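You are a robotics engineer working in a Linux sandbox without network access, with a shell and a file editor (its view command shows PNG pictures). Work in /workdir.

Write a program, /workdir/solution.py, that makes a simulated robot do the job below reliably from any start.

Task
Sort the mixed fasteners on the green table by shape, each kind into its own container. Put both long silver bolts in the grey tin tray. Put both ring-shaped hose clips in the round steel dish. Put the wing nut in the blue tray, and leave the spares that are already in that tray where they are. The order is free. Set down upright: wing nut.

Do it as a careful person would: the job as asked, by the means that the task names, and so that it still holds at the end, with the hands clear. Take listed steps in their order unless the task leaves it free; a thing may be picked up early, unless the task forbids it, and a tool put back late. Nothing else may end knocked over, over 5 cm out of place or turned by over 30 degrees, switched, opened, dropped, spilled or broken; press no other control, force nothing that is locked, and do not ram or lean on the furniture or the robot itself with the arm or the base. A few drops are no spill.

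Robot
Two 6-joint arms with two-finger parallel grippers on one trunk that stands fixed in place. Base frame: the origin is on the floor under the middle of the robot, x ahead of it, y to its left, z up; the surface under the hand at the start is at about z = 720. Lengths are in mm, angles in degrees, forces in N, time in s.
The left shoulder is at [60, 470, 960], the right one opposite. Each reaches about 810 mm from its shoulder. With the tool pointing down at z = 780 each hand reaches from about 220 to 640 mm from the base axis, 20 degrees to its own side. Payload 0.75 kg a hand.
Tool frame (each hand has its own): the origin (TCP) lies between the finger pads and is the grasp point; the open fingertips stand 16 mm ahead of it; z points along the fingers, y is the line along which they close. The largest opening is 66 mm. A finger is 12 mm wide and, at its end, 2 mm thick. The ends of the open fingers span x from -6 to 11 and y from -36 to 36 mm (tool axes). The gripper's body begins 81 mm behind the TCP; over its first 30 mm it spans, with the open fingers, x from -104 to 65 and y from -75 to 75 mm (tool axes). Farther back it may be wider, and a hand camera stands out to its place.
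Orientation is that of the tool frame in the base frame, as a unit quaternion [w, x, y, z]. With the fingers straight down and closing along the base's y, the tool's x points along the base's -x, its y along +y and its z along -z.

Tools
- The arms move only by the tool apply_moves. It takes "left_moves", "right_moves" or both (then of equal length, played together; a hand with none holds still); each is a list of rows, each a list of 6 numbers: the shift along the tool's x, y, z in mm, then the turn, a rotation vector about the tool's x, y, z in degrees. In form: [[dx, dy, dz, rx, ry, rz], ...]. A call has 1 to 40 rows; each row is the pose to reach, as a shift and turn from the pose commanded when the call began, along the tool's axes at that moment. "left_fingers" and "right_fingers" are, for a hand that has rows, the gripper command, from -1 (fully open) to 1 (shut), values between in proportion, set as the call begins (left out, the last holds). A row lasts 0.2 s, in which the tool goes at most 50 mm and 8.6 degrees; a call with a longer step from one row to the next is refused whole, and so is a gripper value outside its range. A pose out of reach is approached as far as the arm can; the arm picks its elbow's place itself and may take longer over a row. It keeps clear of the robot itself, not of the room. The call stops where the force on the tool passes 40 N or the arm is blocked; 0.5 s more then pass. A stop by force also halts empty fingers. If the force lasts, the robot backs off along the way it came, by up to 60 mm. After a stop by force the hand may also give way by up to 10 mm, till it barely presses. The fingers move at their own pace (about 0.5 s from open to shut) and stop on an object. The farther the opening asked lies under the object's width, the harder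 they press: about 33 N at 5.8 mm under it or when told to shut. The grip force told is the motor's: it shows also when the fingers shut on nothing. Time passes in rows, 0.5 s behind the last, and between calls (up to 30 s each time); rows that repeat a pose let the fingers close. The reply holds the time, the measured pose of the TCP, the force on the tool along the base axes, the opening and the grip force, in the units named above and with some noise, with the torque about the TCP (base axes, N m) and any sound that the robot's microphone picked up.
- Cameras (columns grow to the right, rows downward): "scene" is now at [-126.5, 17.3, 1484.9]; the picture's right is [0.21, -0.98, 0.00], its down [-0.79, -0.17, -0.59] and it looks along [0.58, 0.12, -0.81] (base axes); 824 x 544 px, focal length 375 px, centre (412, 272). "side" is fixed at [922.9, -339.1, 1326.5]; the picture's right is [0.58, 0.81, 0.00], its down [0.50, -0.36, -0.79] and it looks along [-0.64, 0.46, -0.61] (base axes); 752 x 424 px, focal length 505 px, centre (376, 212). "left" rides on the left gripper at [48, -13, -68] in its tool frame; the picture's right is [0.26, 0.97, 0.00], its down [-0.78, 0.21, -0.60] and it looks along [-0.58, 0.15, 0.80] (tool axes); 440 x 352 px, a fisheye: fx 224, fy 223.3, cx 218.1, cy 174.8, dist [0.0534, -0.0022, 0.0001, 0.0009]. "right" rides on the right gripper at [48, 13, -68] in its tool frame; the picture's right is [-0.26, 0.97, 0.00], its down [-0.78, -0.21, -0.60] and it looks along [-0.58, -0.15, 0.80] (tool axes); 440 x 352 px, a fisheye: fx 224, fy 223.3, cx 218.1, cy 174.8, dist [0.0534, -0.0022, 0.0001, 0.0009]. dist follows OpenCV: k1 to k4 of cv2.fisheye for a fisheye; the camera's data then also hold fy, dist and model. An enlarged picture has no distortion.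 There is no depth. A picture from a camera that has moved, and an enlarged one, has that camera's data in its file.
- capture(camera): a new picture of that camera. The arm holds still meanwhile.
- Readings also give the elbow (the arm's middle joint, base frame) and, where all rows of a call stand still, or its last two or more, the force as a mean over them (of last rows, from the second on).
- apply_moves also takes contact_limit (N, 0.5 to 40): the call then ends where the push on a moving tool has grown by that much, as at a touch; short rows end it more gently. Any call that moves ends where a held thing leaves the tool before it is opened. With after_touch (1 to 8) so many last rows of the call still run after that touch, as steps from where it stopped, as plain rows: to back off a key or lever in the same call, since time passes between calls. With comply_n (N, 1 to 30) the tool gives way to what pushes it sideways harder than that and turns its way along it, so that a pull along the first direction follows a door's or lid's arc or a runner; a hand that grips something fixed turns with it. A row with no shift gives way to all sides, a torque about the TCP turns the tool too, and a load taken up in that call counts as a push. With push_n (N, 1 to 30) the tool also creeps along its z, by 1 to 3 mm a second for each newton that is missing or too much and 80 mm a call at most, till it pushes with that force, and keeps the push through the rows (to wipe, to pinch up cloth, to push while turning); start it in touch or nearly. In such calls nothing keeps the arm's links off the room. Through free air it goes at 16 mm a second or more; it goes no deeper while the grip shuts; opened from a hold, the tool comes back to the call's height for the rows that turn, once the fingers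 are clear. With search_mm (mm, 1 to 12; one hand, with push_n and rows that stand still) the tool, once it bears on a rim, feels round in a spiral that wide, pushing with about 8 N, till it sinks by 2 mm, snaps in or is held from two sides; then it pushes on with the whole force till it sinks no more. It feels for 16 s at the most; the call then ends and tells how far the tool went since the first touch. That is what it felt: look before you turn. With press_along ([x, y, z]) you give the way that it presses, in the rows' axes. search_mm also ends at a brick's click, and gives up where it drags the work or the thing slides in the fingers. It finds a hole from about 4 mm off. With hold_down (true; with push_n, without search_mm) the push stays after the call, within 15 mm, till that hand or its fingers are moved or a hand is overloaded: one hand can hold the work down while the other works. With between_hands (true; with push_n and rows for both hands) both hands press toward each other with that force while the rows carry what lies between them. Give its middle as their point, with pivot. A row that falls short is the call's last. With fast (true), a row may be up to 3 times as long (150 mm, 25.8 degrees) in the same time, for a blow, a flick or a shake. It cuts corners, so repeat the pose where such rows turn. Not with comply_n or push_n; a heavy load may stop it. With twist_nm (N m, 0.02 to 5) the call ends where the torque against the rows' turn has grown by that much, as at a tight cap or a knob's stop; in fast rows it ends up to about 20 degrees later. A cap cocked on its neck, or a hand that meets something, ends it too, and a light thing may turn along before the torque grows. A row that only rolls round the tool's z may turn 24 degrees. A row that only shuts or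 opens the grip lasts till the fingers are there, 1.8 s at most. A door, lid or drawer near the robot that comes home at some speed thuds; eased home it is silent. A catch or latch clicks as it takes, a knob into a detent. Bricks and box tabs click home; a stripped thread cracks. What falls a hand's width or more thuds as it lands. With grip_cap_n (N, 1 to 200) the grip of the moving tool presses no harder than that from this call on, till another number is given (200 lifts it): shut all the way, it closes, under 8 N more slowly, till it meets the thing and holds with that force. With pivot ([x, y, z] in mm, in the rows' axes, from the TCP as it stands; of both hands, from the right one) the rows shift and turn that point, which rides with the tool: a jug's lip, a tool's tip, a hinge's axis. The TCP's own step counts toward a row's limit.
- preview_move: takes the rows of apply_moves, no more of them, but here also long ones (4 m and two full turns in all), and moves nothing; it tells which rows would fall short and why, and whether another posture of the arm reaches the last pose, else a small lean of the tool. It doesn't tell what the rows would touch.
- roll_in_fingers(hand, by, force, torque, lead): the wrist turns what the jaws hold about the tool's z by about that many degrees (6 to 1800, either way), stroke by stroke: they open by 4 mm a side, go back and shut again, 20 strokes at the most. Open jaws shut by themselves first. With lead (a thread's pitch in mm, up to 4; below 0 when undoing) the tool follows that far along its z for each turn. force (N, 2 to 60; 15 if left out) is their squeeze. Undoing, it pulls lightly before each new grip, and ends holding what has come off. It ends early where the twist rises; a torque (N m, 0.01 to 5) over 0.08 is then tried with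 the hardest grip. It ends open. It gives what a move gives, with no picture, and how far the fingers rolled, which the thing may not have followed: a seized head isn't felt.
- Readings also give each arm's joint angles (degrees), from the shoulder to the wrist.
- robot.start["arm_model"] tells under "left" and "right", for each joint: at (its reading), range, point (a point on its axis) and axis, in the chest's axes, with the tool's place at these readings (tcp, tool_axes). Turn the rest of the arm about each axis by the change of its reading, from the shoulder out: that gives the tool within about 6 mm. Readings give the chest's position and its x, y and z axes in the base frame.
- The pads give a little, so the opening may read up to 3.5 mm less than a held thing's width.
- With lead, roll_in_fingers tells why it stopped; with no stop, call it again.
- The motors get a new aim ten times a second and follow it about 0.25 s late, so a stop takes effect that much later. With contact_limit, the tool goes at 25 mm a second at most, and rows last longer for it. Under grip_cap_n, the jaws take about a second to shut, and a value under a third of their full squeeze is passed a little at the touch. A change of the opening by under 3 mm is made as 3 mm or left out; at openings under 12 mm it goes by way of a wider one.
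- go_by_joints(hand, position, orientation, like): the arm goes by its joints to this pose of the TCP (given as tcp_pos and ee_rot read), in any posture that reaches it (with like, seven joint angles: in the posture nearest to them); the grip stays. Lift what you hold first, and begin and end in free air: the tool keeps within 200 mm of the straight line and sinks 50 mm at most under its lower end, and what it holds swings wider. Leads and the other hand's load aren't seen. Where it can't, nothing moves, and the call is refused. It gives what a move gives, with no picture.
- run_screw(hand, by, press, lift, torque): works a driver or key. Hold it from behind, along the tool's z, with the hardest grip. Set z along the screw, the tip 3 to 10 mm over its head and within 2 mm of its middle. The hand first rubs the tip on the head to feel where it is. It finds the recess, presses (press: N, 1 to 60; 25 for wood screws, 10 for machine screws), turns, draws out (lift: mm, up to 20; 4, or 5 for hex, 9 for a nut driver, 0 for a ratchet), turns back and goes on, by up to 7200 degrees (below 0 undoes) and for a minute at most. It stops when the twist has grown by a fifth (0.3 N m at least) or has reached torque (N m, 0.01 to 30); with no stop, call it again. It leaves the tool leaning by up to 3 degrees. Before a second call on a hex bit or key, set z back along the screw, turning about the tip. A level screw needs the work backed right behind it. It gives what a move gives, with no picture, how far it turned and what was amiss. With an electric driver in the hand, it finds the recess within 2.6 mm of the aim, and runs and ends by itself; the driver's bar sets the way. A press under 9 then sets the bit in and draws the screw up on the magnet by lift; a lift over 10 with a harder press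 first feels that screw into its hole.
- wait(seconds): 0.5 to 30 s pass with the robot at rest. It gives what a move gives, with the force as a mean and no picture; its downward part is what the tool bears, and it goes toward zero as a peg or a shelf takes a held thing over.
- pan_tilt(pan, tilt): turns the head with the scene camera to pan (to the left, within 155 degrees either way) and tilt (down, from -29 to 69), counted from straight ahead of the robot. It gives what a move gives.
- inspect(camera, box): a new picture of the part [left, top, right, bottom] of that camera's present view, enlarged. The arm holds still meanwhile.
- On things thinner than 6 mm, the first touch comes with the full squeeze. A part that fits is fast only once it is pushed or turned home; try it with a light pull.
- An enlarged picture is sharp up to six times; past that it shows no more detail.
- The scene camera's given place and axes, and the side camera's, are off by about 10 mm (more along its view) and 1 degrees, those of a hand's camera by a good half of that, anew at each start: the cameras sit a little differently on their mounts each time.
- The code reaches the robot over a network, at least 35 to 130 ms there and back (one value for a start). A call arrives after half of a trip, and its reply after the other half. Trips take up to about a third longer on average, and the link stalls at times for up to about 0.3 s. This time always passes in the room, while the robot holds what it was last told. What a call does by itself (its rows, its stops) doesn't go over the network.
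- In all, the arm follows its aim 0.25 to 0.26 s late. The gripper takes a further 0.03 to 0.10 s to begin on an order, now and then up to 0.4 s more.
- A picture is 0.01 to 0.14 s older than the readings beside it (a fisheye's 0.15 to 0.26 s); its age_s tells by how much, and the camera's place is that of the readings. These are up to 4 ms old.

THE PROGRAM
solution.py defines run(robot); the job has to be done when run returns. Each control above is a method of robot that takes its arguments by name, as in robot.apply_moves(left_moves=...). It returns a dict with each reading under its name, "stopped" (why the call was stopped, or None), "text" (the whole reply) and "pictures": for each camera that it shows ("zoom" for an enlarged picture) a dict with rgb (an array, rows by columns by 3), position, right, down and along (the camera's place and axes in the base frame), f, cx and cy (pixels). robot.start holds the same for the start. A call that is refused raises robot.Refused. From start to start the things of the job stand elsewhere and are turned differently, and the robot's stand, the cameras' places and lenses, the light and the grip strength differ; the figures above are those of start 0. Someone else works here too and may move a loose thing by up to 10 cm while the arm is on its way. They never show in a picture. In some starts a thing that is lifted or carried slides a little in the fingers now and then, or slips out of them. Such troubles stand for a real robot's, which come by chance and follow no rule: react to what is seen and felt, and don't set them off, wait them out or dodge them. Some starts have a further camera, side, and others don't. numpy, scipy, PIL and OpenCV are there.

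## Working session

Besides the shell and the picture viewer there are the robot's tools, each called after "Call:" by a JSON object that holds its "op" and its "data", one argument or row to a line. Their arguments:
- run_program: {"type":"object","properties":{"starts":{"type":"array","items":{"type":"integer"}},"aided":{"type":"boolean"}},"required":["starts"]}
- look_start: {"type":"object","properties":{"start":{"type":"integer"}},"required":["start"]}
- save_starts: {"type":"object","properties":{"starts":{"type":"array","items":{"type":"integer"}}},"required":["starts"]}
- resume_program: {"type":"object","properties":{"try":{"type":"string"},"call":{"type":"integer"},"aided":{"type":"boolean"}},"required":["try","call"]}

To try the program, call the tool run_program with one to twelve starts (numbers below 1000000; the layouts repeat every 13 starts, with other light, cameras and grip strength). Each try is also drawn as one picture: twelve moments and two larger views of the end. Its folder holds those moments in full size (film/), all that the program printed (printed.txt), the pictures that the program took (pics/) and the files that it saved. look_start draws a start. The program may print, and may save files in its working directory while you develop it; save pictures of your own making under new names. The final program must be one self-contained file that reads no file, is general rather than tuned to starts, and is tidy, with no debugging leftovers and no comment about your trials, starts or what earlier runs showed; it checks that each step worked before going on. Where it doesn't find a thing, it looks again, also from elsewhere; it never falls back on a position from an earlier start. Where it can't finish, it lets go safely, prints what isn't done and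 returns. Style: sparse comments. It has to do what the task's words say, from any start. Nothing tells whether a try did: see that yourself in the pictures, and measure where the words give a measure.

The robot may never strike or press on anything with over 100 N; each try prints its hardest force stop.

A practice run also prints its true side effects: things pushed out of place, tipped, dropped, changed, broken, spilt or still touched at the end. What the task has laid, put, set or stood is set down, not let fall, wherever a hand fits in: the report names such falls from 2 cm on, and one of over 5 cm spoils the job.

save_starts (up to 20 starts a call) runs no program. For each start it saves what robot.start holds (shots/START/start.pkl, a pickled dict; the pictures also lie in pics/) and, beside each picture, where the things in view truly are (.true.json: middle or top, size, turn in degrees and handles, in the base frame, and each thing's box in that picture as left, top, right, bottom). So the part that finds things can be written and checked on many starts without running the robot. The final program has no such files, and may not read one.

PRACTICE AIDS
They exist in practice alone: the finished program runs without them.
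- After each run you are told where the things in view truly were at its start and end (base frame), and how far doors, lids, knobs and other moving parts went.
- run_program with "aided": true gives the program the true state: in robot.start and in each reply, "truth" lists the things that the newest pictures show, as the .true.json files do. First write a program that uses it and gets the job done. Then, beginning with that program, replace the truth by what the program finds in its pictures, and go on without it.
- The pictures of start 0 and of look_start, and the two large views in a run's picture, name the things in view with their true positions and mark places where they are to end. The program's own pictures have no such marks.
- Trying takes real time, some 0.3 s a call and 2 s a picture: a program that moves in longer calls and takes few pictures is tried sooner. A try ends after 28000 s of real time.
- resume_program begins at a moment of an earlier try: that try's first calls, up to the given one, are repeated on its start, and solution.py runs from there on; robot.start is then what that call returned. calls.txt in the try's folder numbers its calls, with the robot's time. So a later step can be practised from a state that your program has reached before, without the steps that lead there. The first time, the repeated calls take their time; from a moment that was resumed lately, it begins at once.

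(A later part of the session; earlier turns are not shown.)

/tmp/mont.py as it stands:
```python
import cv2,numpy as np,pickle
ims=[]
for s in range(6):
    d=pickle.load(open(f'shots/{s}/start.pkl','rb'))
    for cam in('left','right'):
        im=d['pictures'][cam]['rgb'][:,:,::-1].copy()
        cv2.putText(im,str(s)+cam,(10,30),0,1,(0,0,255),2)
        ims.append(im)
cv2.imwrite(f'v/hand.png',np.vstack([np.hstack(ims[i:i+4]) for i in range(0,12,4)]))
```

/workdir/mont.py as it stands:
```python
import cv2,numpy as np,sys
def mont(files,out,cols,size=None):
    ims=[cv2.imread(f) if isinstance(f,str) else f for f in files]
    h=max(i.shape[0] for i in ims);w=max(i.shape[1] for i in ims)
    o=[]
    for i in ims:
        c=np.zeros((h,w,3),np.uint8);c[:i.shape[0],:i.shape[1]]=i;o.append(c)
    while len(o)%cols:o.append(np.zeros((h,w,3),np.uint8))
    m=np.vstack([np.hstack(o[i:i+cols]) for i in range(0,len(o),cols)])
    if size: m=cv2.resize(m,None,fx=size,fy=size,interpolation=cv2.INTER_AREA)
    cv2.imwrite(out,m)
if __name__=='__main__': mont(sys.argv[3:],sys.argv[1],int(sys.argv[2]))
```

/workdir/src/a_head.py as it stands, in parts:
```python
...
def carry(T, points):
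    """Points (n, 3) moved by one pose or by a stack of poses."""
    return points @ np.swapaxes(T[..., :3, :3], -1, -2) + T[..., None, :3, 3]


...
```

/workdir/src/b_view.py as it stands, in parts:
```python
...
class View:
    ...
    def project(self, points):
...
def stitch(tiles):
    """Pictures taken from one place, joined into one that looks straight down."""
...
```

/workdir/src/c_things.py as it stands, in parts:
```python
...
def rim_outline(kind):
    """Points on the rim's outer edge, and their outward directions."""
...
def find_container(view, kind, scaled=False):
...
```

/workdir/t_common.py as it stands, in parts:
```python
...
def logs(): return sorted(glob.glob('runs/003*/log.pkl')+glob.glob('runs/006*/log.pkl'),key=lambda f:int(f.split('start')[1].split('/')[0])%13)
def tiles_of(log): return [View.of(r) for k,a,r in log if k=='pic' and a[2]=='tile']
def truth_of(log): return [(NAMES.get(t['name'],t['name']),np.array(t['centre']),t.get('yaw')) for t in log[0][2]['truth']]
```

```bash
cd /workdir && ls -la . src && cat build.sh && cat src/a_head.py src/b_view.py
```

```text
.:
total 80
drwxr-xr-x  8 agent agent  4096 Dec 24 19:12 .
drwxr-xr-x 22 root  root   4096 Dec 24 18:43 ..
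-rwxr-xr-x  1 agent agent    53 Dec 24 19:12 build.sh
-rw-r--r--  1 agent agent   607 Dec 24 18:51 mont.py
drwxr-xr-x  2 agent agent  4096 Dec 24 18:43 pics
drwxr-xr-x 18 agent agent  4096 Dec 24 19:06 runs
drwxr-xr-x 22 agent agent  4096 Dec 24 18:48 shots
-rw-r--r--  1 agent agent 20553 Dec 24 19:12 sol.py
-rw-r--r--  1 agent agent  4610 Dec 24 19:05 solution.py
drwxr-xr-x  2 agent agent  4096 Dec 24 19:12 src
drwxr-xr-x  3 agent agent  4096 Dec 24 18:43 start0
-rw-r--r--  1 agent agent   581 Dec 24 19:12 t_common.py
drwxr-xr-x  2 agent agent  4096 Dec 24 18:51 v

src:
total 48
drwxr-xr-x 2 agent agent 4096 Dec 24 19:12 .
drwxr-xr-x 8 agent agent 4096 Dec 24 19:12 ..
-rw-r--r-- 1 agent agent 2795 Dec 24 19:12 a_head.py
-rw-r--r-- 1 agent agent 9036 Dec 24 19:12 b_view.py
-rw-r--r-- 1 agent agent 8722 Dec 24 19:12 c_things.py
-rw-r--r-- 1 agent agent 3355 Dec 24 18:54 x_base.py
-rw-r--r-- 1 agent agent 4620 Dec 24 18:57 x_vis.py
#!/bin/bash
cd /workdir; cat src/[a-h]_*.py > sol.py
"""Sort bolts, hose clips and a wing nut into their containers.

The head camera maps the table from above. Every hand picture is matched to the table's
texture in that map, which tells where the hand truly is. The map's frame is the base frame
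with the table top at z = 0. Lengths are in mm, angles in degrees.
"""
from dataclasses import dataclass, replace
from functools import cached_property

import cv2
import numpy as np
from scipy import ndimage
from scipy.optimize import least_squares
from scipy.spatial.transform import Rotation

TABLE_Z = 720.0
MAP_LOW = np.array([150.0, -480.0])
MAP_SIZE = np.array([660.0, 960.0])
MAP_RES = 0.6
UP = np.array([0.0, 0.0, 1.0])


class Trouble(Exception):
    """A step did not work; look again and plan anew."""


# ---------------------------------------------------------------- geometry

def turn(axis, angle):
    """Rotation matrices about the x (0), y (1) or z (2) axis."""
    a = np.radians(np.asarray(angle, float))
    i, j = (axis + 1) % 3, (axis + 2) % 3
    R = np.zeros(a.shape + (3, 3))
    R[..., axis, axis] = 1
    R[..., i, i] = R[..., j, j] = np.cos(a)
    R[..., j, i] = np.sin(a)
    R[..., i, j] = -np.sin(a)
    return R


def pose(R, p):
    T = np.zeros(np.broadcast_shapes(np.shape(R)[:-2], np.shape(p)[:-1]) + (4, 4))
    T[..., :3, :3], T[..., :3, 3], T[..., 3, 3] = R, p, 1
    return T


def carry(T, points):
    """Points (n, 3) moved by one pose or by a stack of poses."""
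    return points @ np.swapaxes(T[..., :3, :3], -1, -2) + T[..., None, :3, 3]


def nudged(T, change):
    """T shifted by change[:3] and turned about its own origin by the rotation vector change[3:]."""
    R = Rotation.from_rotvec(change[3:], degrees=True).as_matrix()
    return pose(R @ T[:3, :3], T[:3, 3] + change[:3])


def difference(T, base):
    """The change for which nudged(base, change) is T."""
    R = Rotation.from_matrix(T[:3, :3] @ base[:3, :3].T)
    return np.r_[T[:3, 3] - base[:3, 3], R.as_rotvec(degrees=True)]


def wrap(angle, period=360):
    return (angle + period / 2) % period - period / 2


def heading(angle):
    a = np.radians(angle)
    return np.stack([np.cos(a), np.sin(a), np.zeros_like(a)], -1)


def lattice(*axes):
    return np.stack(np.meshgrid(*axes, indexing="ij"), -1).reshape(-1, len(axes))


def plane(low, size, res, z):
    """A level grid of points: rows run along x, columns along y."""
    x, y = (low[k] + res * np.arange(int(size[k] / res), dtype=np.float32) for k in (0, 1))
    return np.stack(np.broadcast_arrays(x[:, None], y[None], np.float32(z)), -1)


def blur(image, sigma):
    return cv2.GaussianBlur(image.astype(np.float32), (0, 0), sigma)


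def disc(radius):
    r = np.arange(-int(radius), int(radius) + 1)
    return (np.hypot(r[:, None], r) <= radius).astype(np.uint8)


# ---------------------------------------------------------------- pictures

class View:
    """A picture, its lens, and its camera's pose in the map's frame."""

    def __init__(self, rgb, T, f, centre, dist=None, paint=None):
        self.rgb, self.T, self.dist = rgb, T, dist
        self.f, self.centre = np.asarray(f, float), np.asarray(centre, float) - 0.5
        self.paint = self.table_paint() if paint is None else paint

    @classmethod
    def of(cls, reply, paint=None):
        pic = next(iter(reply["pictures"].values()))
        R = Rotation.from_matrix(np.c_[pic["right"], pic["down"], pic["along"]]).as_matrix()
        dist = pic["dist"] if pic.get("model") == "fisheye" else None
        return cls(pic["rgb"], pose(R, pic["position"] - TABLE_Z * UP),
                   (pic["f"], pic.get("fy", pic["f"])), (pic["cx"], pic["cy"]), dist, paint)

    @property
    def eye(self):
        return self.T[:3, 3]

    def project(self, points):
        d = (points - self.eye.astype(points.dtype)) @ self.T[:3, :3].astype(points.dtype)
        if self.dist is None:
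            scale = 1 / np.maximum(d[..., 2], 1e-3)
        else:
            r = np.maximum(np.hypot(d[..., 0], d[..., 1]), 1e-6)
            a = np.arctan2(r, d[..., 2])
            scale = a * np.polyval([*self.dist[::-1], 1], a * a) / r
        return (self.centre + self.f * d[..., :2] * scale[..., None]).astype(np.float32)

    def sample(self, image, points, outside=0):
        """The image's values where the points appear."""
        uv = np.clip(self.project(points), -9, 9999).reshape(-1, 2)
        count = len(uv)
        uv = np.pad(uv, ((0, 1024 - count % 1024), (0, 0))).reshape(-1, 1024, 2)
        values = cv2.remap(image.astype(np.float32, copy=False), uv, None, cv2.INTER_LINEAR,
                           borderValue=(outside,) * 4)
        return values.reshape((-1,) + image.shape[2:])[:count].reshape(points.shape[:-1] + image.shape[2:])

    @cached_property
    def log(self):
        return np.log(blur(self.rgb, 0.8) + 4)

    def table_paint(self):
        """How green and how blue the table's paint looks to this camera."""
        r, g, b = self.log[::3, ::3].reshape(-1, 3).T
        green = g - (r + b) / 2
        painted = (green > 0.09) & (green < 0.35) & (g > 3.6)
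        if painted.sum() < 200:
            return 0.17, 0.2
        return float(np.median(green[painted])), float(np.median((b - r)[painted]))

    @cached_property
    def green(self):
        """0 on neutral things, 1 on the table."""
        return self.log @ np.float32([-0.5, 1, -0.5]) / self.paint[0]

    @cached_property
    def blue(self):
        """About 0 on the table, 0.5 on the blue tray, -0.3 on metal, below -0.8 on red."""
        return self.log[..., 2] - self.log[..., 0] - self.paint[1]

    @cached_property
    def shine(self):
        """High on the upward faces of metal parts."""
        return self.log @ np.float32([1.3, -1.6, 0.7])

    @cached_property
    def light(self):
        """Brightness against the table's."""
        painted = self.green > 0.6
        level = np.median(self.log[..., 1][painted]) if painted.sum() > 500 else 4.8
        return np.exp(self.log[..., 1] - level)

    @cached_property
    def table(self):
        green, blue = blur(self.green, 1.2), blur(self.blue, 1.2)
        return (green > 0.36) & (green < 2.0) & (blue > -0.45) & (blue < 0.3) & (self.light > 0.4)


def stitch(tiles):
    """Pictures taken from one place, joined into one that looks straight down."""
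    grid = plane(MAP_LOW, MAP_SIZE, MAP_RES, 0)
    total, weight = np.zeros(grid.shape, np.float32), np.zeros(grid.shape[:2], np.float32)
    for tile in tiles:
        inside = np.pad(np.ones(np.subtract(tile.rgb.shape[:2], 6), np.uint8), 3)
        w = tile.sample(cv2.distanceTransform(inside, cv2.DIST_L2, 3) ** 2, grid)
        total += tile.sample(tile.rgb, grid) * w[..., None]
        weight += w
    eye = tiles[0].eye
    R = np.array([[0, 1, 0], [1, 0, 0], [0, 0, -1.0]])
    return View(total / np.maximum(weight, 1e-6)[..., None], pose(R, eye), (eye[2] / MAP_RES,) * 2,
                (eye[:2] - MAP_LOW)[::-1] / MAP_RES + 0.5)


def table_texture(view, low, size, res, reach=np.inf):
    """The paint's fine pattern seen from above, at even contrast, and where it is seen."""
    grid = plane(low, size, res, 0)
    seen = view.sample(view.table, grid) > 0.99
    seen &= np.linalg.norm(grid[..., :2] - view.eye[:2], axis=-1) < reach
    seen = cv2.erode(seen.astype(np.uint8), disc(2)).astype(np.float32)
    log = view.sample(view.log, grid)
    layers = np.dstack([log[..., 1], log[..., 1] - log[..., 0]]) * seen[..., None]

    def smooth(image, sigma):
        return blur(image, sigma) / (blur(seen, sigma)[..., None] + 1e-4)

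    detail = (smooth(layers, 0.9) - smooth(layers, 4.5)) * seen[..., None]
    power = smooth(detail ** 2, 9).sum(2, keepdims=True)
    return detail / np.sqrt(power + 0.005 ** 2), seen


class TableMap:
    """The table's texture, against which a hand camera's pose is measured."""

    def __init__(self):
        self.levels = {}

    def add(self, view, reach=np.inf):
        for res in (MAP_RES, 2 * MAP_RES):
            texture, seen = table_texture(view, MAP_LOW, MAP_SIZE, res, reach)
            old, known = self.levels.get(res, (texture, seen))
            self.levels[res] = np.where(known[..., None] > 0, old, texture), np.maximum(known, seen)

    def match(self, view, res, half, search):
        """Table points as the view has them, and where the map has the same patches."""
        full = self.levels[res][0]
        reach = max(1.8 * view.eye[2], 190)
        first = np.clip((view.eye[:2] - reach - MAP_LOW) // res, 0, np.subtract(full.shape[:2], 60)).astype(int)
        count = np.minimum(int(2 * reach / res), full.shape[:2] - first)
        low = MAP_LOW + first * res
        texture, seen = table_texture(view, low, (count + 0.5) * res, res, reach)
        s = int(search / res)
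        full = cv2.copyMakeBorder(full, s, s, s, s, cv2.BORDER_CONSTANT)[first[0]:, first[1]:]
        pairs = []
        for i, j in lattice(range(half, count[0] - half, half), range(half, count[1] - half, half)):
            window = np.s_[i - half:i + half + 1, j - half:j + half + 1]
            if not seen[i, j] or seen[window].mean() < 0.65:
                continue
            around = full[i - half:i + half + 2 * s + 1, j - half:j + half + 2 * s + 1]
            fit = cv2.matchTemplate(around, texture[window], cv2.TM_CCORR) / (2 * half + 1) ** 2
            a, b = np.unravel_index(fit.argmax(), fit.shape)
            if 0 < a < 2 * s and 0 < b < 2 * s and fit[a, b] > 0.2:
                shift = np.array([a + summit(fit[a - 1:a + 2, b]), b + summit(fit[a, b - 1:b + 2])]) - s
                pairs.append([(i, j), (i, j) + shift])
        return low + res * np.reshape(pairs, (-1, 2, 2)).transpose(1, 0, 2)

    def locate(self, view, doubt):
        """Correct the view's pose. Returns the matched rays and map points, or None."""
        guess = view.T
        for res, half, search in ((2 * MAP_RES, 16, doubt), (MAP_RES, 20, 6), (MAP_RES, 20, 3)):
            here, there = self.match(view, res, half, search)
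            good = cv2.findHomography(here, there, cv2.RANSAC, 2.5 * res)[1] if len(here) >= 8 else None
            if good is None or good.sum() < (7 if search == doubt else 20):
                view.T = guess
                return None
            good = good.ravel() > 0
            rays = (np.c_[here[good], np.zeros(good.sum())] - view.eye) @ view.T[:3, :3]
            there = there[good]

            def misfit(change):
                return np.r_[(on_table(nudged(guess, change), rays) - there).ravel(),
                             change * [0.02, 0.02, 0.02, 0.3, 0.3, 0.3]]

            fit = least_squares(misfit, difference(view.T, guess), loss="soft_l1", f_scale=res / 2)
            view.T = nudged(guess, fit.x)
        if np.median(np.abs(fit.fun)) > 0.7 or np.abs(fit.x[3:]).max() > 10:
            view.T = guess
            return None
        return rays, there


def summit(three):
    """Offset of the peak of a parabola through three values."""
    a, b, c = three
    return 0.5 * (a - c) / np.minimum(a - 2 * b + c, -1e-9)


def on_table(T, rays, z=0):
    d = rays @ T[:3, :3].T
    return T[:2, 3] + d[..., :2] * (z - T[2, 3]) / d[..., 2:]


def head_tilt(top, sightings):
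    """The turn of the head camera that makes its map agree best with the hand pictures."""
    head_rays = [(np.c_[there, np.zeros(len(there))] - top.eye) @ top.T[:3, :3] for _, _, there in sightings]

    def misfit(x):
        head = nudged(top.T, np.r_[0, 0, 0, x[:2], 0])
        parts = [on_table(nudged(T, change), rays) - on_table(head, seen)
                 for (T, rays, _), seen, change in zip(sightings, head_rays, x[2:].reshape(-1, 6))]
        return np.r_[np.concatenate(parts).ravel(), 0.5 * x[:2]]

    return least_squares(misfit, np.zeros(2 + 6 * len(sightings)), loss="soft_l1", f_scale=0.3).x[:2]
```

```bash
cd /workdir && cat src/c_things.py && cat t_common.py && cat /tmp/t1.py
```

```text
# ---------------------------------------------------------------- things

@dataclass
class Thing:
    kind: str
    at: np.ndarray  # the middle of its underside
    yaw: float
    score: float = 1.0

    @property
    def T(self):
        return pose(turn(2, self.yaw), self.at)

    def local(self, points):
        return (points - self.at) @ turn(2, self.yaw)


# length, width and height of the rim; the dish is round
CONTAINERS = {"tin tray": (130, 90, 22), "steel dish": (150, 150, 42), "blue tray": (170, 120, 22)}
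FLOOR_Z = 2.0
HOME = {"bolt": "tin tray", "hose clip": "steel dish", "wing nut": "blue tray"}
COUNT = {"bolt": 2, "hose clip": 2, "wing nut": 1}


def depth_inside(container, points):
    """How far inside the container's rim the points lie, seen from above."""
    length, width, _ = CONTAINERS[container.kind]
    x, y = np.moveaxis(np.abs(container.local(points)[..., :2]), -1, 0)
    if container.kind == "steel dish":
        return length / 2 - np.hypot(x, y)
    return np.minimum(length / 2 - x, width / 2 - y)


def rim_outline(kind):
    """Points on the rim's outer edge, and their outward directions."""
    length, width, height = CONTAINERS[kind]
    if kind == "steel dish":
        normals = heading(np.arange(0, 360, 4.0))
        return normals * length / 2 + height * UP, normals
    points, normals = [], []
    for angle, out, along in ((0, length, width), (90, width, length), (180, length, width), (270, width, length)):
        for s in np.arange(4 - along / 2, along / 2 - 3, 4.0):
            points.append(heading(angle) * out / 2 + heading(angle + 90) * s + height * UP)
            normals.append(heading(angle))
    return np.array(points), np.array(normals)


def fit_rim(view, container, scaled=False):
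    """The container fitted to the edges near its rim, and its size against the expected one."""
    outline, normals = rim_outline(container.kind)
    outside = blur(np.clip(view.green, -0.2, 0.8), 0.8)
    x = np.array([*container.at[:2], container.yaw, 1.0])

    def placed(x):
        return carry(pose(turn(2, x[2]), np.r_[x[:2], 0]), outline * [x[3], x[3], 1])

    for span in (9, 4, 2.5):
        steps = np.arange(-span - 0.75, span + 0.8, 0.25)
        points, across = placed(x), normals @ turn(2, x[2]).T
        line = points[:, None] + across[:, None] * steps[:, None]
        profile = view.sample(outside, line)
        rise = profile[:, 6:] - profile[:, :-6]
        visible = view.sample(view.light, line).mean(1) > 0.3
        edges = points + across * steps[3:-3][rise.argmax(1), None]
        sharp = visible & (rise.max(1) > 0.1)
        if sharp.sum() < 12:
            return replace(container, score=0.0), 1.0
        start = x.copy()

        def misfit(x):
            gap = ((placed(x) - edges) * across).sum(1)
            return np.r_[gap[sharp], (x[:3] - start[:3]) * 0.05, (x[3] - 1) * (1 if scaled else 1e4)]

        fit = least_squares(misfit, x, loss="cauchy", f_scale=span / 6, x_scale=[1, 1, 1, 0.01])
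        x = fit.x
    score = (np.abs(fit.fun[:-4]) < 1.2).sum() / max(visible.sum(), 40)
    return Thing(container.kind, np.r_[x[:2], 0], x[2], score), x[3]


def find_container(view, kind, scaled=False):
    length, width, height = CONTAINERS[kind]
    res = 3.0
    if kind == "blue tray":
        colour = view.blue > 0.25
    else:
        colour = (view.green < 0.36) & (np.abs(view.blue + 0.3) < 0.35) & (view.light > 0.25)
    grid = plane(MAP_LOW, MAP_SIZE, res, height)
    area = view.sample(colour, grid)
    patch = plane((-120, -120), (243, 243), res, 0)
    best = None
    for yaw in [0] if kind == "steel dish" else range(0, 180, 5):
        depth = depth_inside(Thing(kind, np.zeros(3), yaw), patch)
        inner, border, band = depth > 0, (depth > 0) & (depth < 9), (depth < 0) & (depth > -9)
        kernel = 0.5 * inner / inner.sum() + 0.5 * border / border.sum() - band / band.sum()
        fit = cv2.filter2D(area, -1, kernel.astype(np.float32), borderType=cv2.BORDER_CONSTANT)
        cell = np.unravel_index(fit.argmax(), fit.shape)
        if best is None or fit[cell] > best.score:
            best = Thing(kind, np.r_[grid[cell][:2], 0], yaw, fit[cell])
    container, scale = fit_rim(view, best, scaled)
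    return (container, scale) if best.score > 0.45 and container.score > 0.5 else (None, 1.0)


@dataclass
class Shape:
    """A part as bright ridges: rows of point, direction, distance to the dark on either side."""
    ridges: np.ndarray
    anchor: np.ndarray  # a place amid bright metal
    period: float = 360
    contrast: float = 0.3


def ridge(points, direction, gap):
    points = np.atleast_2d(points)
    return np.c_[points, np.broadcast_to(direction, points.shape), np.full(len(points), gap)]


def ring(radius, z, angles, gap):
    angles = np.asarray(angles, float)
    return ridge(heading(angles) * radius + z * UP, heading(angles + 90), gap)


CLIP_RADIUS = 20.6
SHAPES = {
    "bolt": Shape(np.vstack([
        ridge(lattice(np.linspace(-18, 26, 8), [-2.2, 2.2], [9.5]), (1, 0, 0), 9.5),
        ridge(lattice([-25], [-6, -3, 3, 6], [13]), (1, 0, 0), 17)]), np.array([0, 0, 9.5]), contrast=0.35),
    "hose clip": Shape(np.vstack([
        ring(CLIP_RADIUS, 11, np.arange(35, 330, 14.5), 2.0),
        ridge(lattice([24.8], [-5, -2.5, 0, 2.5, 5], [11]), (0, 1, 0), 7)]), np.array([24.8, 0, 11]), contrast=0.18),
    "wing nut": Shape(np.vstack([
        ring(5.2, 10, [45, 75, 105, 135, -45, -75, -105, -135], 3.8),
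        *[ridge(np.linspace((9.5 * s, 0, 14), (17 * s, 0, 18), 4), (0.88 * s, 0, 0.47), 3.2) for s in (1, -1)]]),
        np.array([0, 0, 10.0]), period=180),
}


def ridge_score(view, shape, places, yaws, bright):
    """How well the shape shows at each of the places (n, 3) with each of the yaws."""
    R = turn(2, yaws).astype(np.float32)
    ridges = shape.ridges.astype(np.float32)
    offsets, along = (np.swapaxes(R @ ridges[:, k:k + 3].T, 1, 2) for k in (0, 3))
    across = np.cross(along, (places.mean(0) - view.eye).astype(np.float32))
    across *= ridges[:, 6:] / (np.linalg.norm(across, axis=-1, keepdims=True) + 1e-6)
    points = places.astype(np.float32)[:, None, None] + offsets
    sides = np.maximum(view.sample(view.shine, points + across, 9), view.sample(view.shine, points - across, 9))
    rise = (view.sample(bright, points) - sides) / shape.contrast
    return np.tanh(1.5 * np.maximum(rise, -0.15)).mean(-1)


def refine_part(view, part, first_step=1.0):
    shape = SHAPES[part.kind]
    at, yaw = part.at, part.yaw
    for step in first_step * np.array([1, 1, 0.5, 0.25]):
        places = at + lattice(*[np.arange(-2, 3) * step] * 2, [0])
        yaws = yaw + np.arange(-2, 3) * step * 3
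        score = ridge_score(view, shape, places, yaws, view.shine)
        weight = np.exp((score - score.max()) / 0.01)
        at, yaw = np.average(places, 0, weight.sum(1)), np.average(yaws, 0, weight.sum(0))
    return Thing(part.kind, at, wrap(yaw), float(score.max()))


def find_parts(view, kind, low, size, z=0.0, most=8):
    """The best matches for a kind of part that lies at height z within a rectangle."""
    shape = SHAPES[kind]
    res = 2.0
    grid = plane(low, size, res / 2, z + shape.anchor[2])
    shine = blur(view.sample(view.shine, grid), 0.8)
    metal = cv2.morphologyEx(shine, cv2.MORPH_TOPHAT, disc(11)) * (view.sample(view.light, grid) > 0.6)
    metal = cv2.dilate(metal, disc(5 if kind == "wing nut" else 1))[::2, ::2]
    anchors = grid[::2, ::2][metal > 0.25]
    if not len(anchors):
        return []
    pixels = view.f[0] / np.linalg.norm(anchors.mean(0) - view.eye)
    bright = cv2.dilate(view.shine, disc(max(1.0 * pixels, 1)))
    yaws = np.arange(0, shape.period, 8.0)
    about_anchor = replace(shape, ridges=shape.ridges - np.r_[shape.anchor, 0, 0, 0, 0])
    tiles = (anchors[:, :2] // 50) @ [100, 1]
    found = []
    for tile in np.unique(tiles):
        places = anchors[tiles == tile]
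        score = ridge_score(view, about_anchor, places, yaws, bright)
        found += [(row.max(), place, yaws[row.argmax()]) for row, place in zip(score, places)]
    parts, tried = [], []
    for score, place, yaw in sorted(found, key=lambda f: -f[0]):
        if len(tried) == 3 * most or score < 0.35:
            break
        if all(np.linalg.norm(place - other) > 5 for other in tried):
            tried.append(place)
            parts.append(refine_part(view, Thing(kind, place - turn(2, yaw) @ shape.anchor, yaw)))
    return distinct(parts)[:most]


def distinct(parts, apart=22):
    kept = []
    for part in sorted(parts, key=lambda p: -p.score):
        if all(np.linalg.norm((part.at - other.at)[:2]) > apart for other in kept):
            kept.append(part)
    return kept

import sys,glob,pickle,time
from sol import *
from mont import mont
np.set_printoptions(precision=1,suppress=True,linewidth=200)
NAMES={'tin scrap tray':'tin tray','steel parts dish':'steel dish','blue spares tray':'blue tray'}
def logs(): return sorted(glob.glob('runs/003*/log.pkl')+glob.glob('runs/006*/log.pkl'),key=lambda f:int(f.split('start')[1].split('/')[0])%13)
def tiles_of(log): return [View.of(r) for k,a,r in log if k=='pic' and a[2]=='tile']
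def truth_of(log): return [(NAMES.get(t['name'],t['name']),np.array(t['centre']),t.get('yaw')) for t in log[0][2]['truth']]
import sys;sys.path.insert(0,'.')
from t_common import *
out={}
for f in logs():
    log=pickle.load(open(f,'rb')); t0=time.time()
    tiles=tiles_of(log); top=stitch(tiles); tm=TableMap(); tm.add(top); t1=time.time()
    S=[]
    for k,a,r in log:
        if k=='pic' and a[2]=='raw' and r['pictures'][a[0]]['position'][2]>940:
            v=View.of(r); m=tm.locate(v,50)
            if m is None: print('fail',end=' ');continue
            S.append((v.T,*m))
    t2=time.time(); tilt=head_tilt(top,S); each=[head_tilt(top,[s]) for s in S]
    top.T=nudged(top.T,np.r_[0,0,0,tilt,0]); t3=time.time()
    C=[find_container(top,k,True) for k in CONTAINERS]
    sc=np.median([s for c,s in C]); top.T[2,3]/=sc
    C2=[find_container(top,k)[0] for k in CONTAINERS]
    tr={n:(c,y) for n,c,y in truth_of(log)}
    d=np.array([c.at[:2]-tr[c.kind][0][:2] for c in C2])
    A=np.array([c.at[:2] for c in C2]);B=A-d
    print(f[9:16],[len(s[1]) for s in S],'tilt',tilt,np.std(each,0).round(2),'scale',*['%.3f(%.2f)'%(s,c.score) for c,s in C],'dist ratio %.3f %.3f %.3f'%tuple(np.linalg.norm(A[i]-A[i-1])/np.linalg.norm(B[i]-B[i-1]) for i in range(3)),'off',d.mean(0),'t %.1f %.1f %.1f %.1f'%(t1-t0,t2-t1,t3-t2,time.time()-t3))
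    out[f]=(tilt,sc)
pickle.dump(out,open('/tmp/cal.pkl','wb'))
```

```bash
cd /workdir && cat src/x_base.py && cat solution.py | tail -80
```

```text
import numpy as np, pickle, time, cv2
from scipy.spatial.transform import Rotation as Rot
def R_of(q): return Rot.from_quat([q[1],q[2],q[3],q[0]]).as_matrix()
def pose(R,p):
    T=np.eye(4);T[:3,:3]=R;T[:3,3]=p;return T
def rot(axis,deg): return Rot.from_rotvec(np.asarray(axis,float)*np.radians(deg)).as_matrix()
def tool_R(az,tilt=0,side=0):
    return rot([0,0,1],az)@rot([1,0,0],side)@rot([0,1,0],-tilt)@np.diag([-1.,1,-1])
J=[0,1,3,4,5,6]
class Kin:
    def __init__(s,start,side):
        m=start['arm_model'][side]; c=np.array(start['chest position'])
        s.at=np.array(m['at'])[J]; s.rng=np.array(m['range'])[J]; s.pt=np.array(m['point'])[J]+c; s.ax=np.array(m['axis'])[J]
        s.ax/=np.linalg.norm(s.ax,axis=1)[:,None]
        s.T0=pose(Rot.from_matrix(np.array(m['tool_axes']).T).as_matrix(),np.array(m['tcp'])+c)
    def fk(s,q,jac=False):
        T=np.eye(4);P=[];A=[]
        for j in range(6):
            P.append(T[:3,:3]@s.pt[j]+T[:3,3]);A.append(T[:3,:3]@s.ax[j])
            R=rot(s.ax[j],q[j]-s.at[j]);T=T@pose(R,s.pt[j]-R@s.pt[j])
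        T=T@s.T0
        if not jac: return T
        A=np.array(A);P=np.array(P)
        return T,np.vstack([np.cross(A,T[:3,3]-P).T*np.pi/180,A.T])
    def ik(s,T,q):
        q=np.array(q,float)
        for i in range(60):
            F,Jm=s.fk(q,True)
            e=np.r_[T[:3,3]-F[:3,3],Rot.from_matrix(T[:3,:3]@F[:3,:3].T).as_rotvec(degrees=True)]
            if np.abs(e).max()<1e-3:break
            d=np.linalg.solve(Jm.T@Jm+1e-4*np.eye(6),Jm.T@e); q+=d*min(1,15/np.abs(d).max())
        return q
def read(r,side): return pose(R_of(r[side+'_ee_rot']),r[side+'_tcp_pos'])
def proj(c,p):
    d=np.atleast_2d(p)-c['position']; z=d@c['along']
    return np.c_[c['cx']+c['f']*(d@c['right'])/z, c['cy']+c['f']*(d@c['down'])/z]
class X:
    def __init__(s,robot):
        s.robot=robot;s.log=[('start',None,robot.start)];s.cmd={k:read(robot.start,k) for k in('left','right')};s.last=robot.start
    def go(s,side,T,hold=0,step=40,**kw):
        D=np.linalg.inv(s.cmd[side])@T; d=D[:3,3]; rv=Rot.from_matrix(D[:3,:3]).as_rotvec(degrees=True)
        n=int(max(np.linalg.norm(d)/step,np.linalg.norm(rv)/8))+1
        rows=[list(map(float,np.r_[d,rv]*(i+1)/n)) for i in range(n)]
        rows+=[rows[-1]]*hold
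        if 'fingers' in kw: kw[side+'_fingers']=kw.pop('fingers')
        r=s.robot.apply_moves(**{side+'_moves':rows},**kw); s.cmd[side]=T.copy(); s.last=r
        s.log.append(('move',(side,T.copy(),kw),r))
        if r['stopped'] or 'short' in r['text']: print('STOP',r['stopped'],[l for l in r['text'].split('\n') if 'short' in l])
        return r
    def cap(s,cam,box=None,tag=None):
        r=s.robot.capture(camera=cam) if box is None else s.robot.inspect(camera=cam,box=[int(b) for b in box])
        s.log.append(('pic',(cam,box,tag),r)); return list(r['pictures'].values())[0]
    def park(s):
        for side,g in(('left',1),('right',-1)): s.go(side,pose(tool_R(-g*10),[300,g*430,1020]))
    def tiles(s):
        s.log.append(('pan',None,s.robot.pan_tilt(pan=0,tilt=54)))
        c=s.cap('scene',tag='wide')
        for x in(340,620):
            for y in(-300,0,300):
                uv=proj(c,[[x+a,y+b,720] for a in(-150,150) for b in(-160,160)])
                s.cap('scene',[*uv.min(0),*uv.max(0)],tag='tile')
    def save(s): pickle.dump(s.log,open('log.pkl','wb'))
    T=np.eye(4);T[:3,:3]=R;T[:3,3]=p;return T
def rot(axis,deg): return Rot.from_rotvec(np.asarray(axis,float)*np.radians(deg)).as_matrix()
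def tool_R(az,tilt=0,side=0):
    return rot([0,0,1],az)@rot([1,0,0],side)@rot([0,1,0],-tilt)@np.diag([-1.,1,-1])
J=[0,1,3,4,5,6]
class Kin:
    def __init__(s,start,side):
        m=start['arm_model'][side]; c=np.array(start['chest position'])
        s.at=np.array(m['at'])[J]; s.rng=np.array(m['range'])[J]; s.pt=np.array(m['point'])[J]+c; s.ax=np.array(m['axis'])[J]
        s.ax/=np.linalg.norm(s.ax,axis=1)[:,None]
        s.T0=pose(Rot.from_matrix(np.array(m['tool_axes']).T).as_matrix(),np.array(m['tcp'])+c)
    def fk(s,q,jac=False):
        T=np.eye(4);P=[];A=[]
        for j in range(6):
            P.append(T[:3,:3]@s.pt[j]+T[:3,3]);A.append(T[:3,:3]@s.ax[j])
            R=rot(s.ax[j],q[j]-s.at[j]);T=T@pose(R,s.pt[j]-R@s.pt[j])
        T=T@s.T0
        if not jac: return T
        A=np.array(A);P=np.array(P)
        return T,np.vstack([np.cross(A,T[:3,3]-P).T*np.pi/180,A.T])
    def ik(s,T,q):
        q=np.array(q,float)
        for i in range(60):
            F,Jm=s.fk(q,True)
            e=np.r_[T[:3,3]-F[:3,3],Rot.from_matrix(T[:3,:3]@F[:3,:3].T).as_rotvec(degrees=True)]
            if np.abs(e).max()<1e-3:break
            d=np.linalg.solve(Jm.T@Jm+1e-4*np.eye(6),Jm.T@e); q+=d*min(1,15/np.abs(d).max())
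        return q
def read(r,side): return pose(R_of(r[side+'_ee_rot']),r[side+'_tcp_pos'])
def proj(c,p):
    d=np.atleast_2d(p)-c['position']; z=d@c['along']
    return np.c_[c['cx']+c['f']*(d@c['right'])/z, c['cy']+c['f']*(d@c['down'])/z]
class X:
    def __init__(s,robot):
        s.robot=robot;s.log=[('start',None,robot.start)];s.cmd={k:read(robot.start,k) for k in('left','right')};s.last=robot.start
    def go(s,side,T,hold=0,step=40,**kw):
        D=np.linalg.inv(s.cmd[side])@T; d=D[:3,3]; rv=Rot.from_matrix(D[:3,:3]).as_rotvec(degrees=True)
        n=int(max(np.linalg.norm(d)/step,np.linalg.norm(rv)/8))+1
        rows=[list(map(float,np.r_[d,rv]*(i+1)/n)) for i in range(n)]
        rows+=[rows[-1]]*hold
        if 'fingers' in kw: kw[side+'_fingers']=kw.pop('fingers')
        r=s.robot.apply_moves(**{side+'_moves':rows},**kw); s.cmd[side]=T.copy(); s.last=r
        s.log.append(('move',(side,T.copy(),kw),r))
        if r['stopped'] or 'short' in r['text']: print('STOP',r['stopped'],[l for l in r['text'].split('\n') if 'short' in l])
        return r
    def cap(s,cam,box=None,tag=None):
        r=s.robot.capture(camera=cam) if box is None else s.robot.inspect(camera=cam,box=[int(b) for b in box])
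        s.log.append(('pic',(cam,box,tag),r)); return list(r['pictures'].values())[0]
    def park(s):
        for side,g in(('left',1),('right',-1)): s.go(side,pose(tool_R(-g*10),[300,g*430,1020]))
    def tiles(s):
        s.log.append(('pan',None,s.robot.pan_tilt(pan=0,tilt=54)))
        c=s.cap('scene',tag='wide')
        for x in(340,620):
            for y in(-300,0,300):
                uv=proj(c,[[x+a,y+b,720] for a in(-150,150) for b in(-160,160)])
                s.cap('scene',[*uv.min(0),*uv.max(0)],tag='tile')
    def save(s): pickle.dump(s.log,open('log.pkl','wb'))
def run(robot):
    x=X(robot); x.park(); x.tiles()
    tr=[t for k,a,r in x.log for t in r.get('truth',[])]
    parts={(t['name'],tuple(t['centre'])):t for t in tr if t['name'] in('bolt','hose clip','wing nut')}
    rng=np.random.default_rng(int(abs(robot.start['left_tcp_pos'][0]*10)))
    for side,g in(('left',1),('right',-1)):
        x.go(side,pose(tool_R(-g*40),[340,g*130,900]))
        x.cap(side,tag='raw'); x.cap(side,[120,90,320,200],tag='fing-1')
        x.go(side,pose(tool_R(-g*40,-20),[310,g*90,900]),hold=1)
        x.cap(side,tag='raw'); x.cap(side,[120,90,320,200],tag='fing-1')
        for (n,c),t in parts.items():
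            if (c[1]>-15)!=(g>0): continue
            v=np.array(c[:2])-[60,g*470]; rad=np.degrees(np.arctan2(v[1],v[0])); d=np.hypot(*v)
            if d>560: az,tl=rad,25
            else: az,tl=rad+rng.uniform(-70,70),rng.choice([0,25])
            if c[0]<290: az,tl=rad,0
            P=np.array([max(c[0],265),c[1],805.])
            x.go(side,pose(tool_R(az,tl),P+[0,0,50]),fingers=0.); x.go(side,pose(tool_R(az,tl),P),hold=1)
            x.cap(side,[110,0,330,200],tag='zoom')
            x.go(side,pose(tool_R(az,tl),P+[0,0,50]))
        x.go(side,pose(tool_R(-g*10),[300,g*430,1020]),fingers=-1)
    x.save()
```

```bash
cd /workdir && cat > /tmp/t0.py <<'E'
import sys;sys.path.insert(0,'.')
from t_common import *
import sol
f=logs()[0]
log=pickle.load(open(f,'rb'))
tiles=tiles_of(log); top=stitch(tiles)
print(truth_of(log))
print(top.paint, top.eye)
img=np.ascontiguousarray(top.rgb[...,::-1].clip(0,255).astype(np.uint8))
orig=sol.fit_rim
def fr(view,c,scaled=False):
    r=orig(view,c,scaled); print(c,r)
    for cc,col in((c,(0,0,255)),(r[0],(0,255,255))):
        o,n=rim_outline(cc.kind)
        for u in view.project(carry(cc.T,o)): cv2.circle(img,tuple(int(x) for x in u),2,col,-1)
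    return r
sol.fit_rim=fr
for k in CONTAINERS: sol.find_container(top,k,True)
cv2.imwrite('v/a.png',img)
E
./build.sh; python3 /tmp/t0.py
```

```text
[('bolt', array([330.,  65., 729.]), -72.0), ('tin tray', array([ 449., -108.,  731.]), -15.0), ('bolt', array([470.,  35., 729.]), 180.0), ('hose clip', array([304., 246., 726.]), -118.0), ('steel dish', array([433., 237., 741.]), 89.0), ('hose clip', array([460., 100., 726.]), 65.0), ('wing nut', array([265.,  62., 730.]), -146.0), ('blue tray', array([624., 133., 731.]), -114.0), ('spare fibre washer', array([589., 261., 720.]), -106.0), ('spark plug', array([582., -68., 728.]), 160.0), ('spare fibre washer', array([599., 153., 722.]), -121.0), ('clear glass fuse', array([ 565., -190.,  723.]), 110.0), ('black test probe', array([625., 385., 725.]), -180.0), ('blown glass fuse', array([ 595., -150.,  723.]), 55.0), ('multimeter dial', array([618., 485., 751.]), None), ('pink multimeter', array([615., 485., 738.]), 90.0)]
(0.16449689865112305, 0.17347359657287598) [-125.1    0.2  764.6]
Thing(kind='tin tray', at=array([ 444., -102.,    0.]), yaw=165, score=np.float32(0.9053736)) (Thing(kind='tin tray', at=array([ 444.8, -103.4,    0. ]), yaw=np.float64(165.45644881193658), score=np.float64(1.0)), np.float64(1.0029274753205257))
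Thing(kind='steel dish', at=array([423., 240.,   0.]), yaw=0, score=np.float32(0.916258)) (Thing(kind='steel dish', at=array([422.6, 241. ,   0. ]), yaw=np.float64(-0.0033021953766201747), score=np.float64(1.0)), np.float64(0.9923327958976663))
Thing(kind='blue tray', at=array([609., 105.,   0.]), yaw=155, score=np.float32(0.4086899)) (Thing(kind='blue tray', at=array([611.8, 105.2,   0. ]), yaw=np.float64(156.97431288772418), score=np.float64(0.4264705882352941)), np.float64(1.0105757586000952))
```

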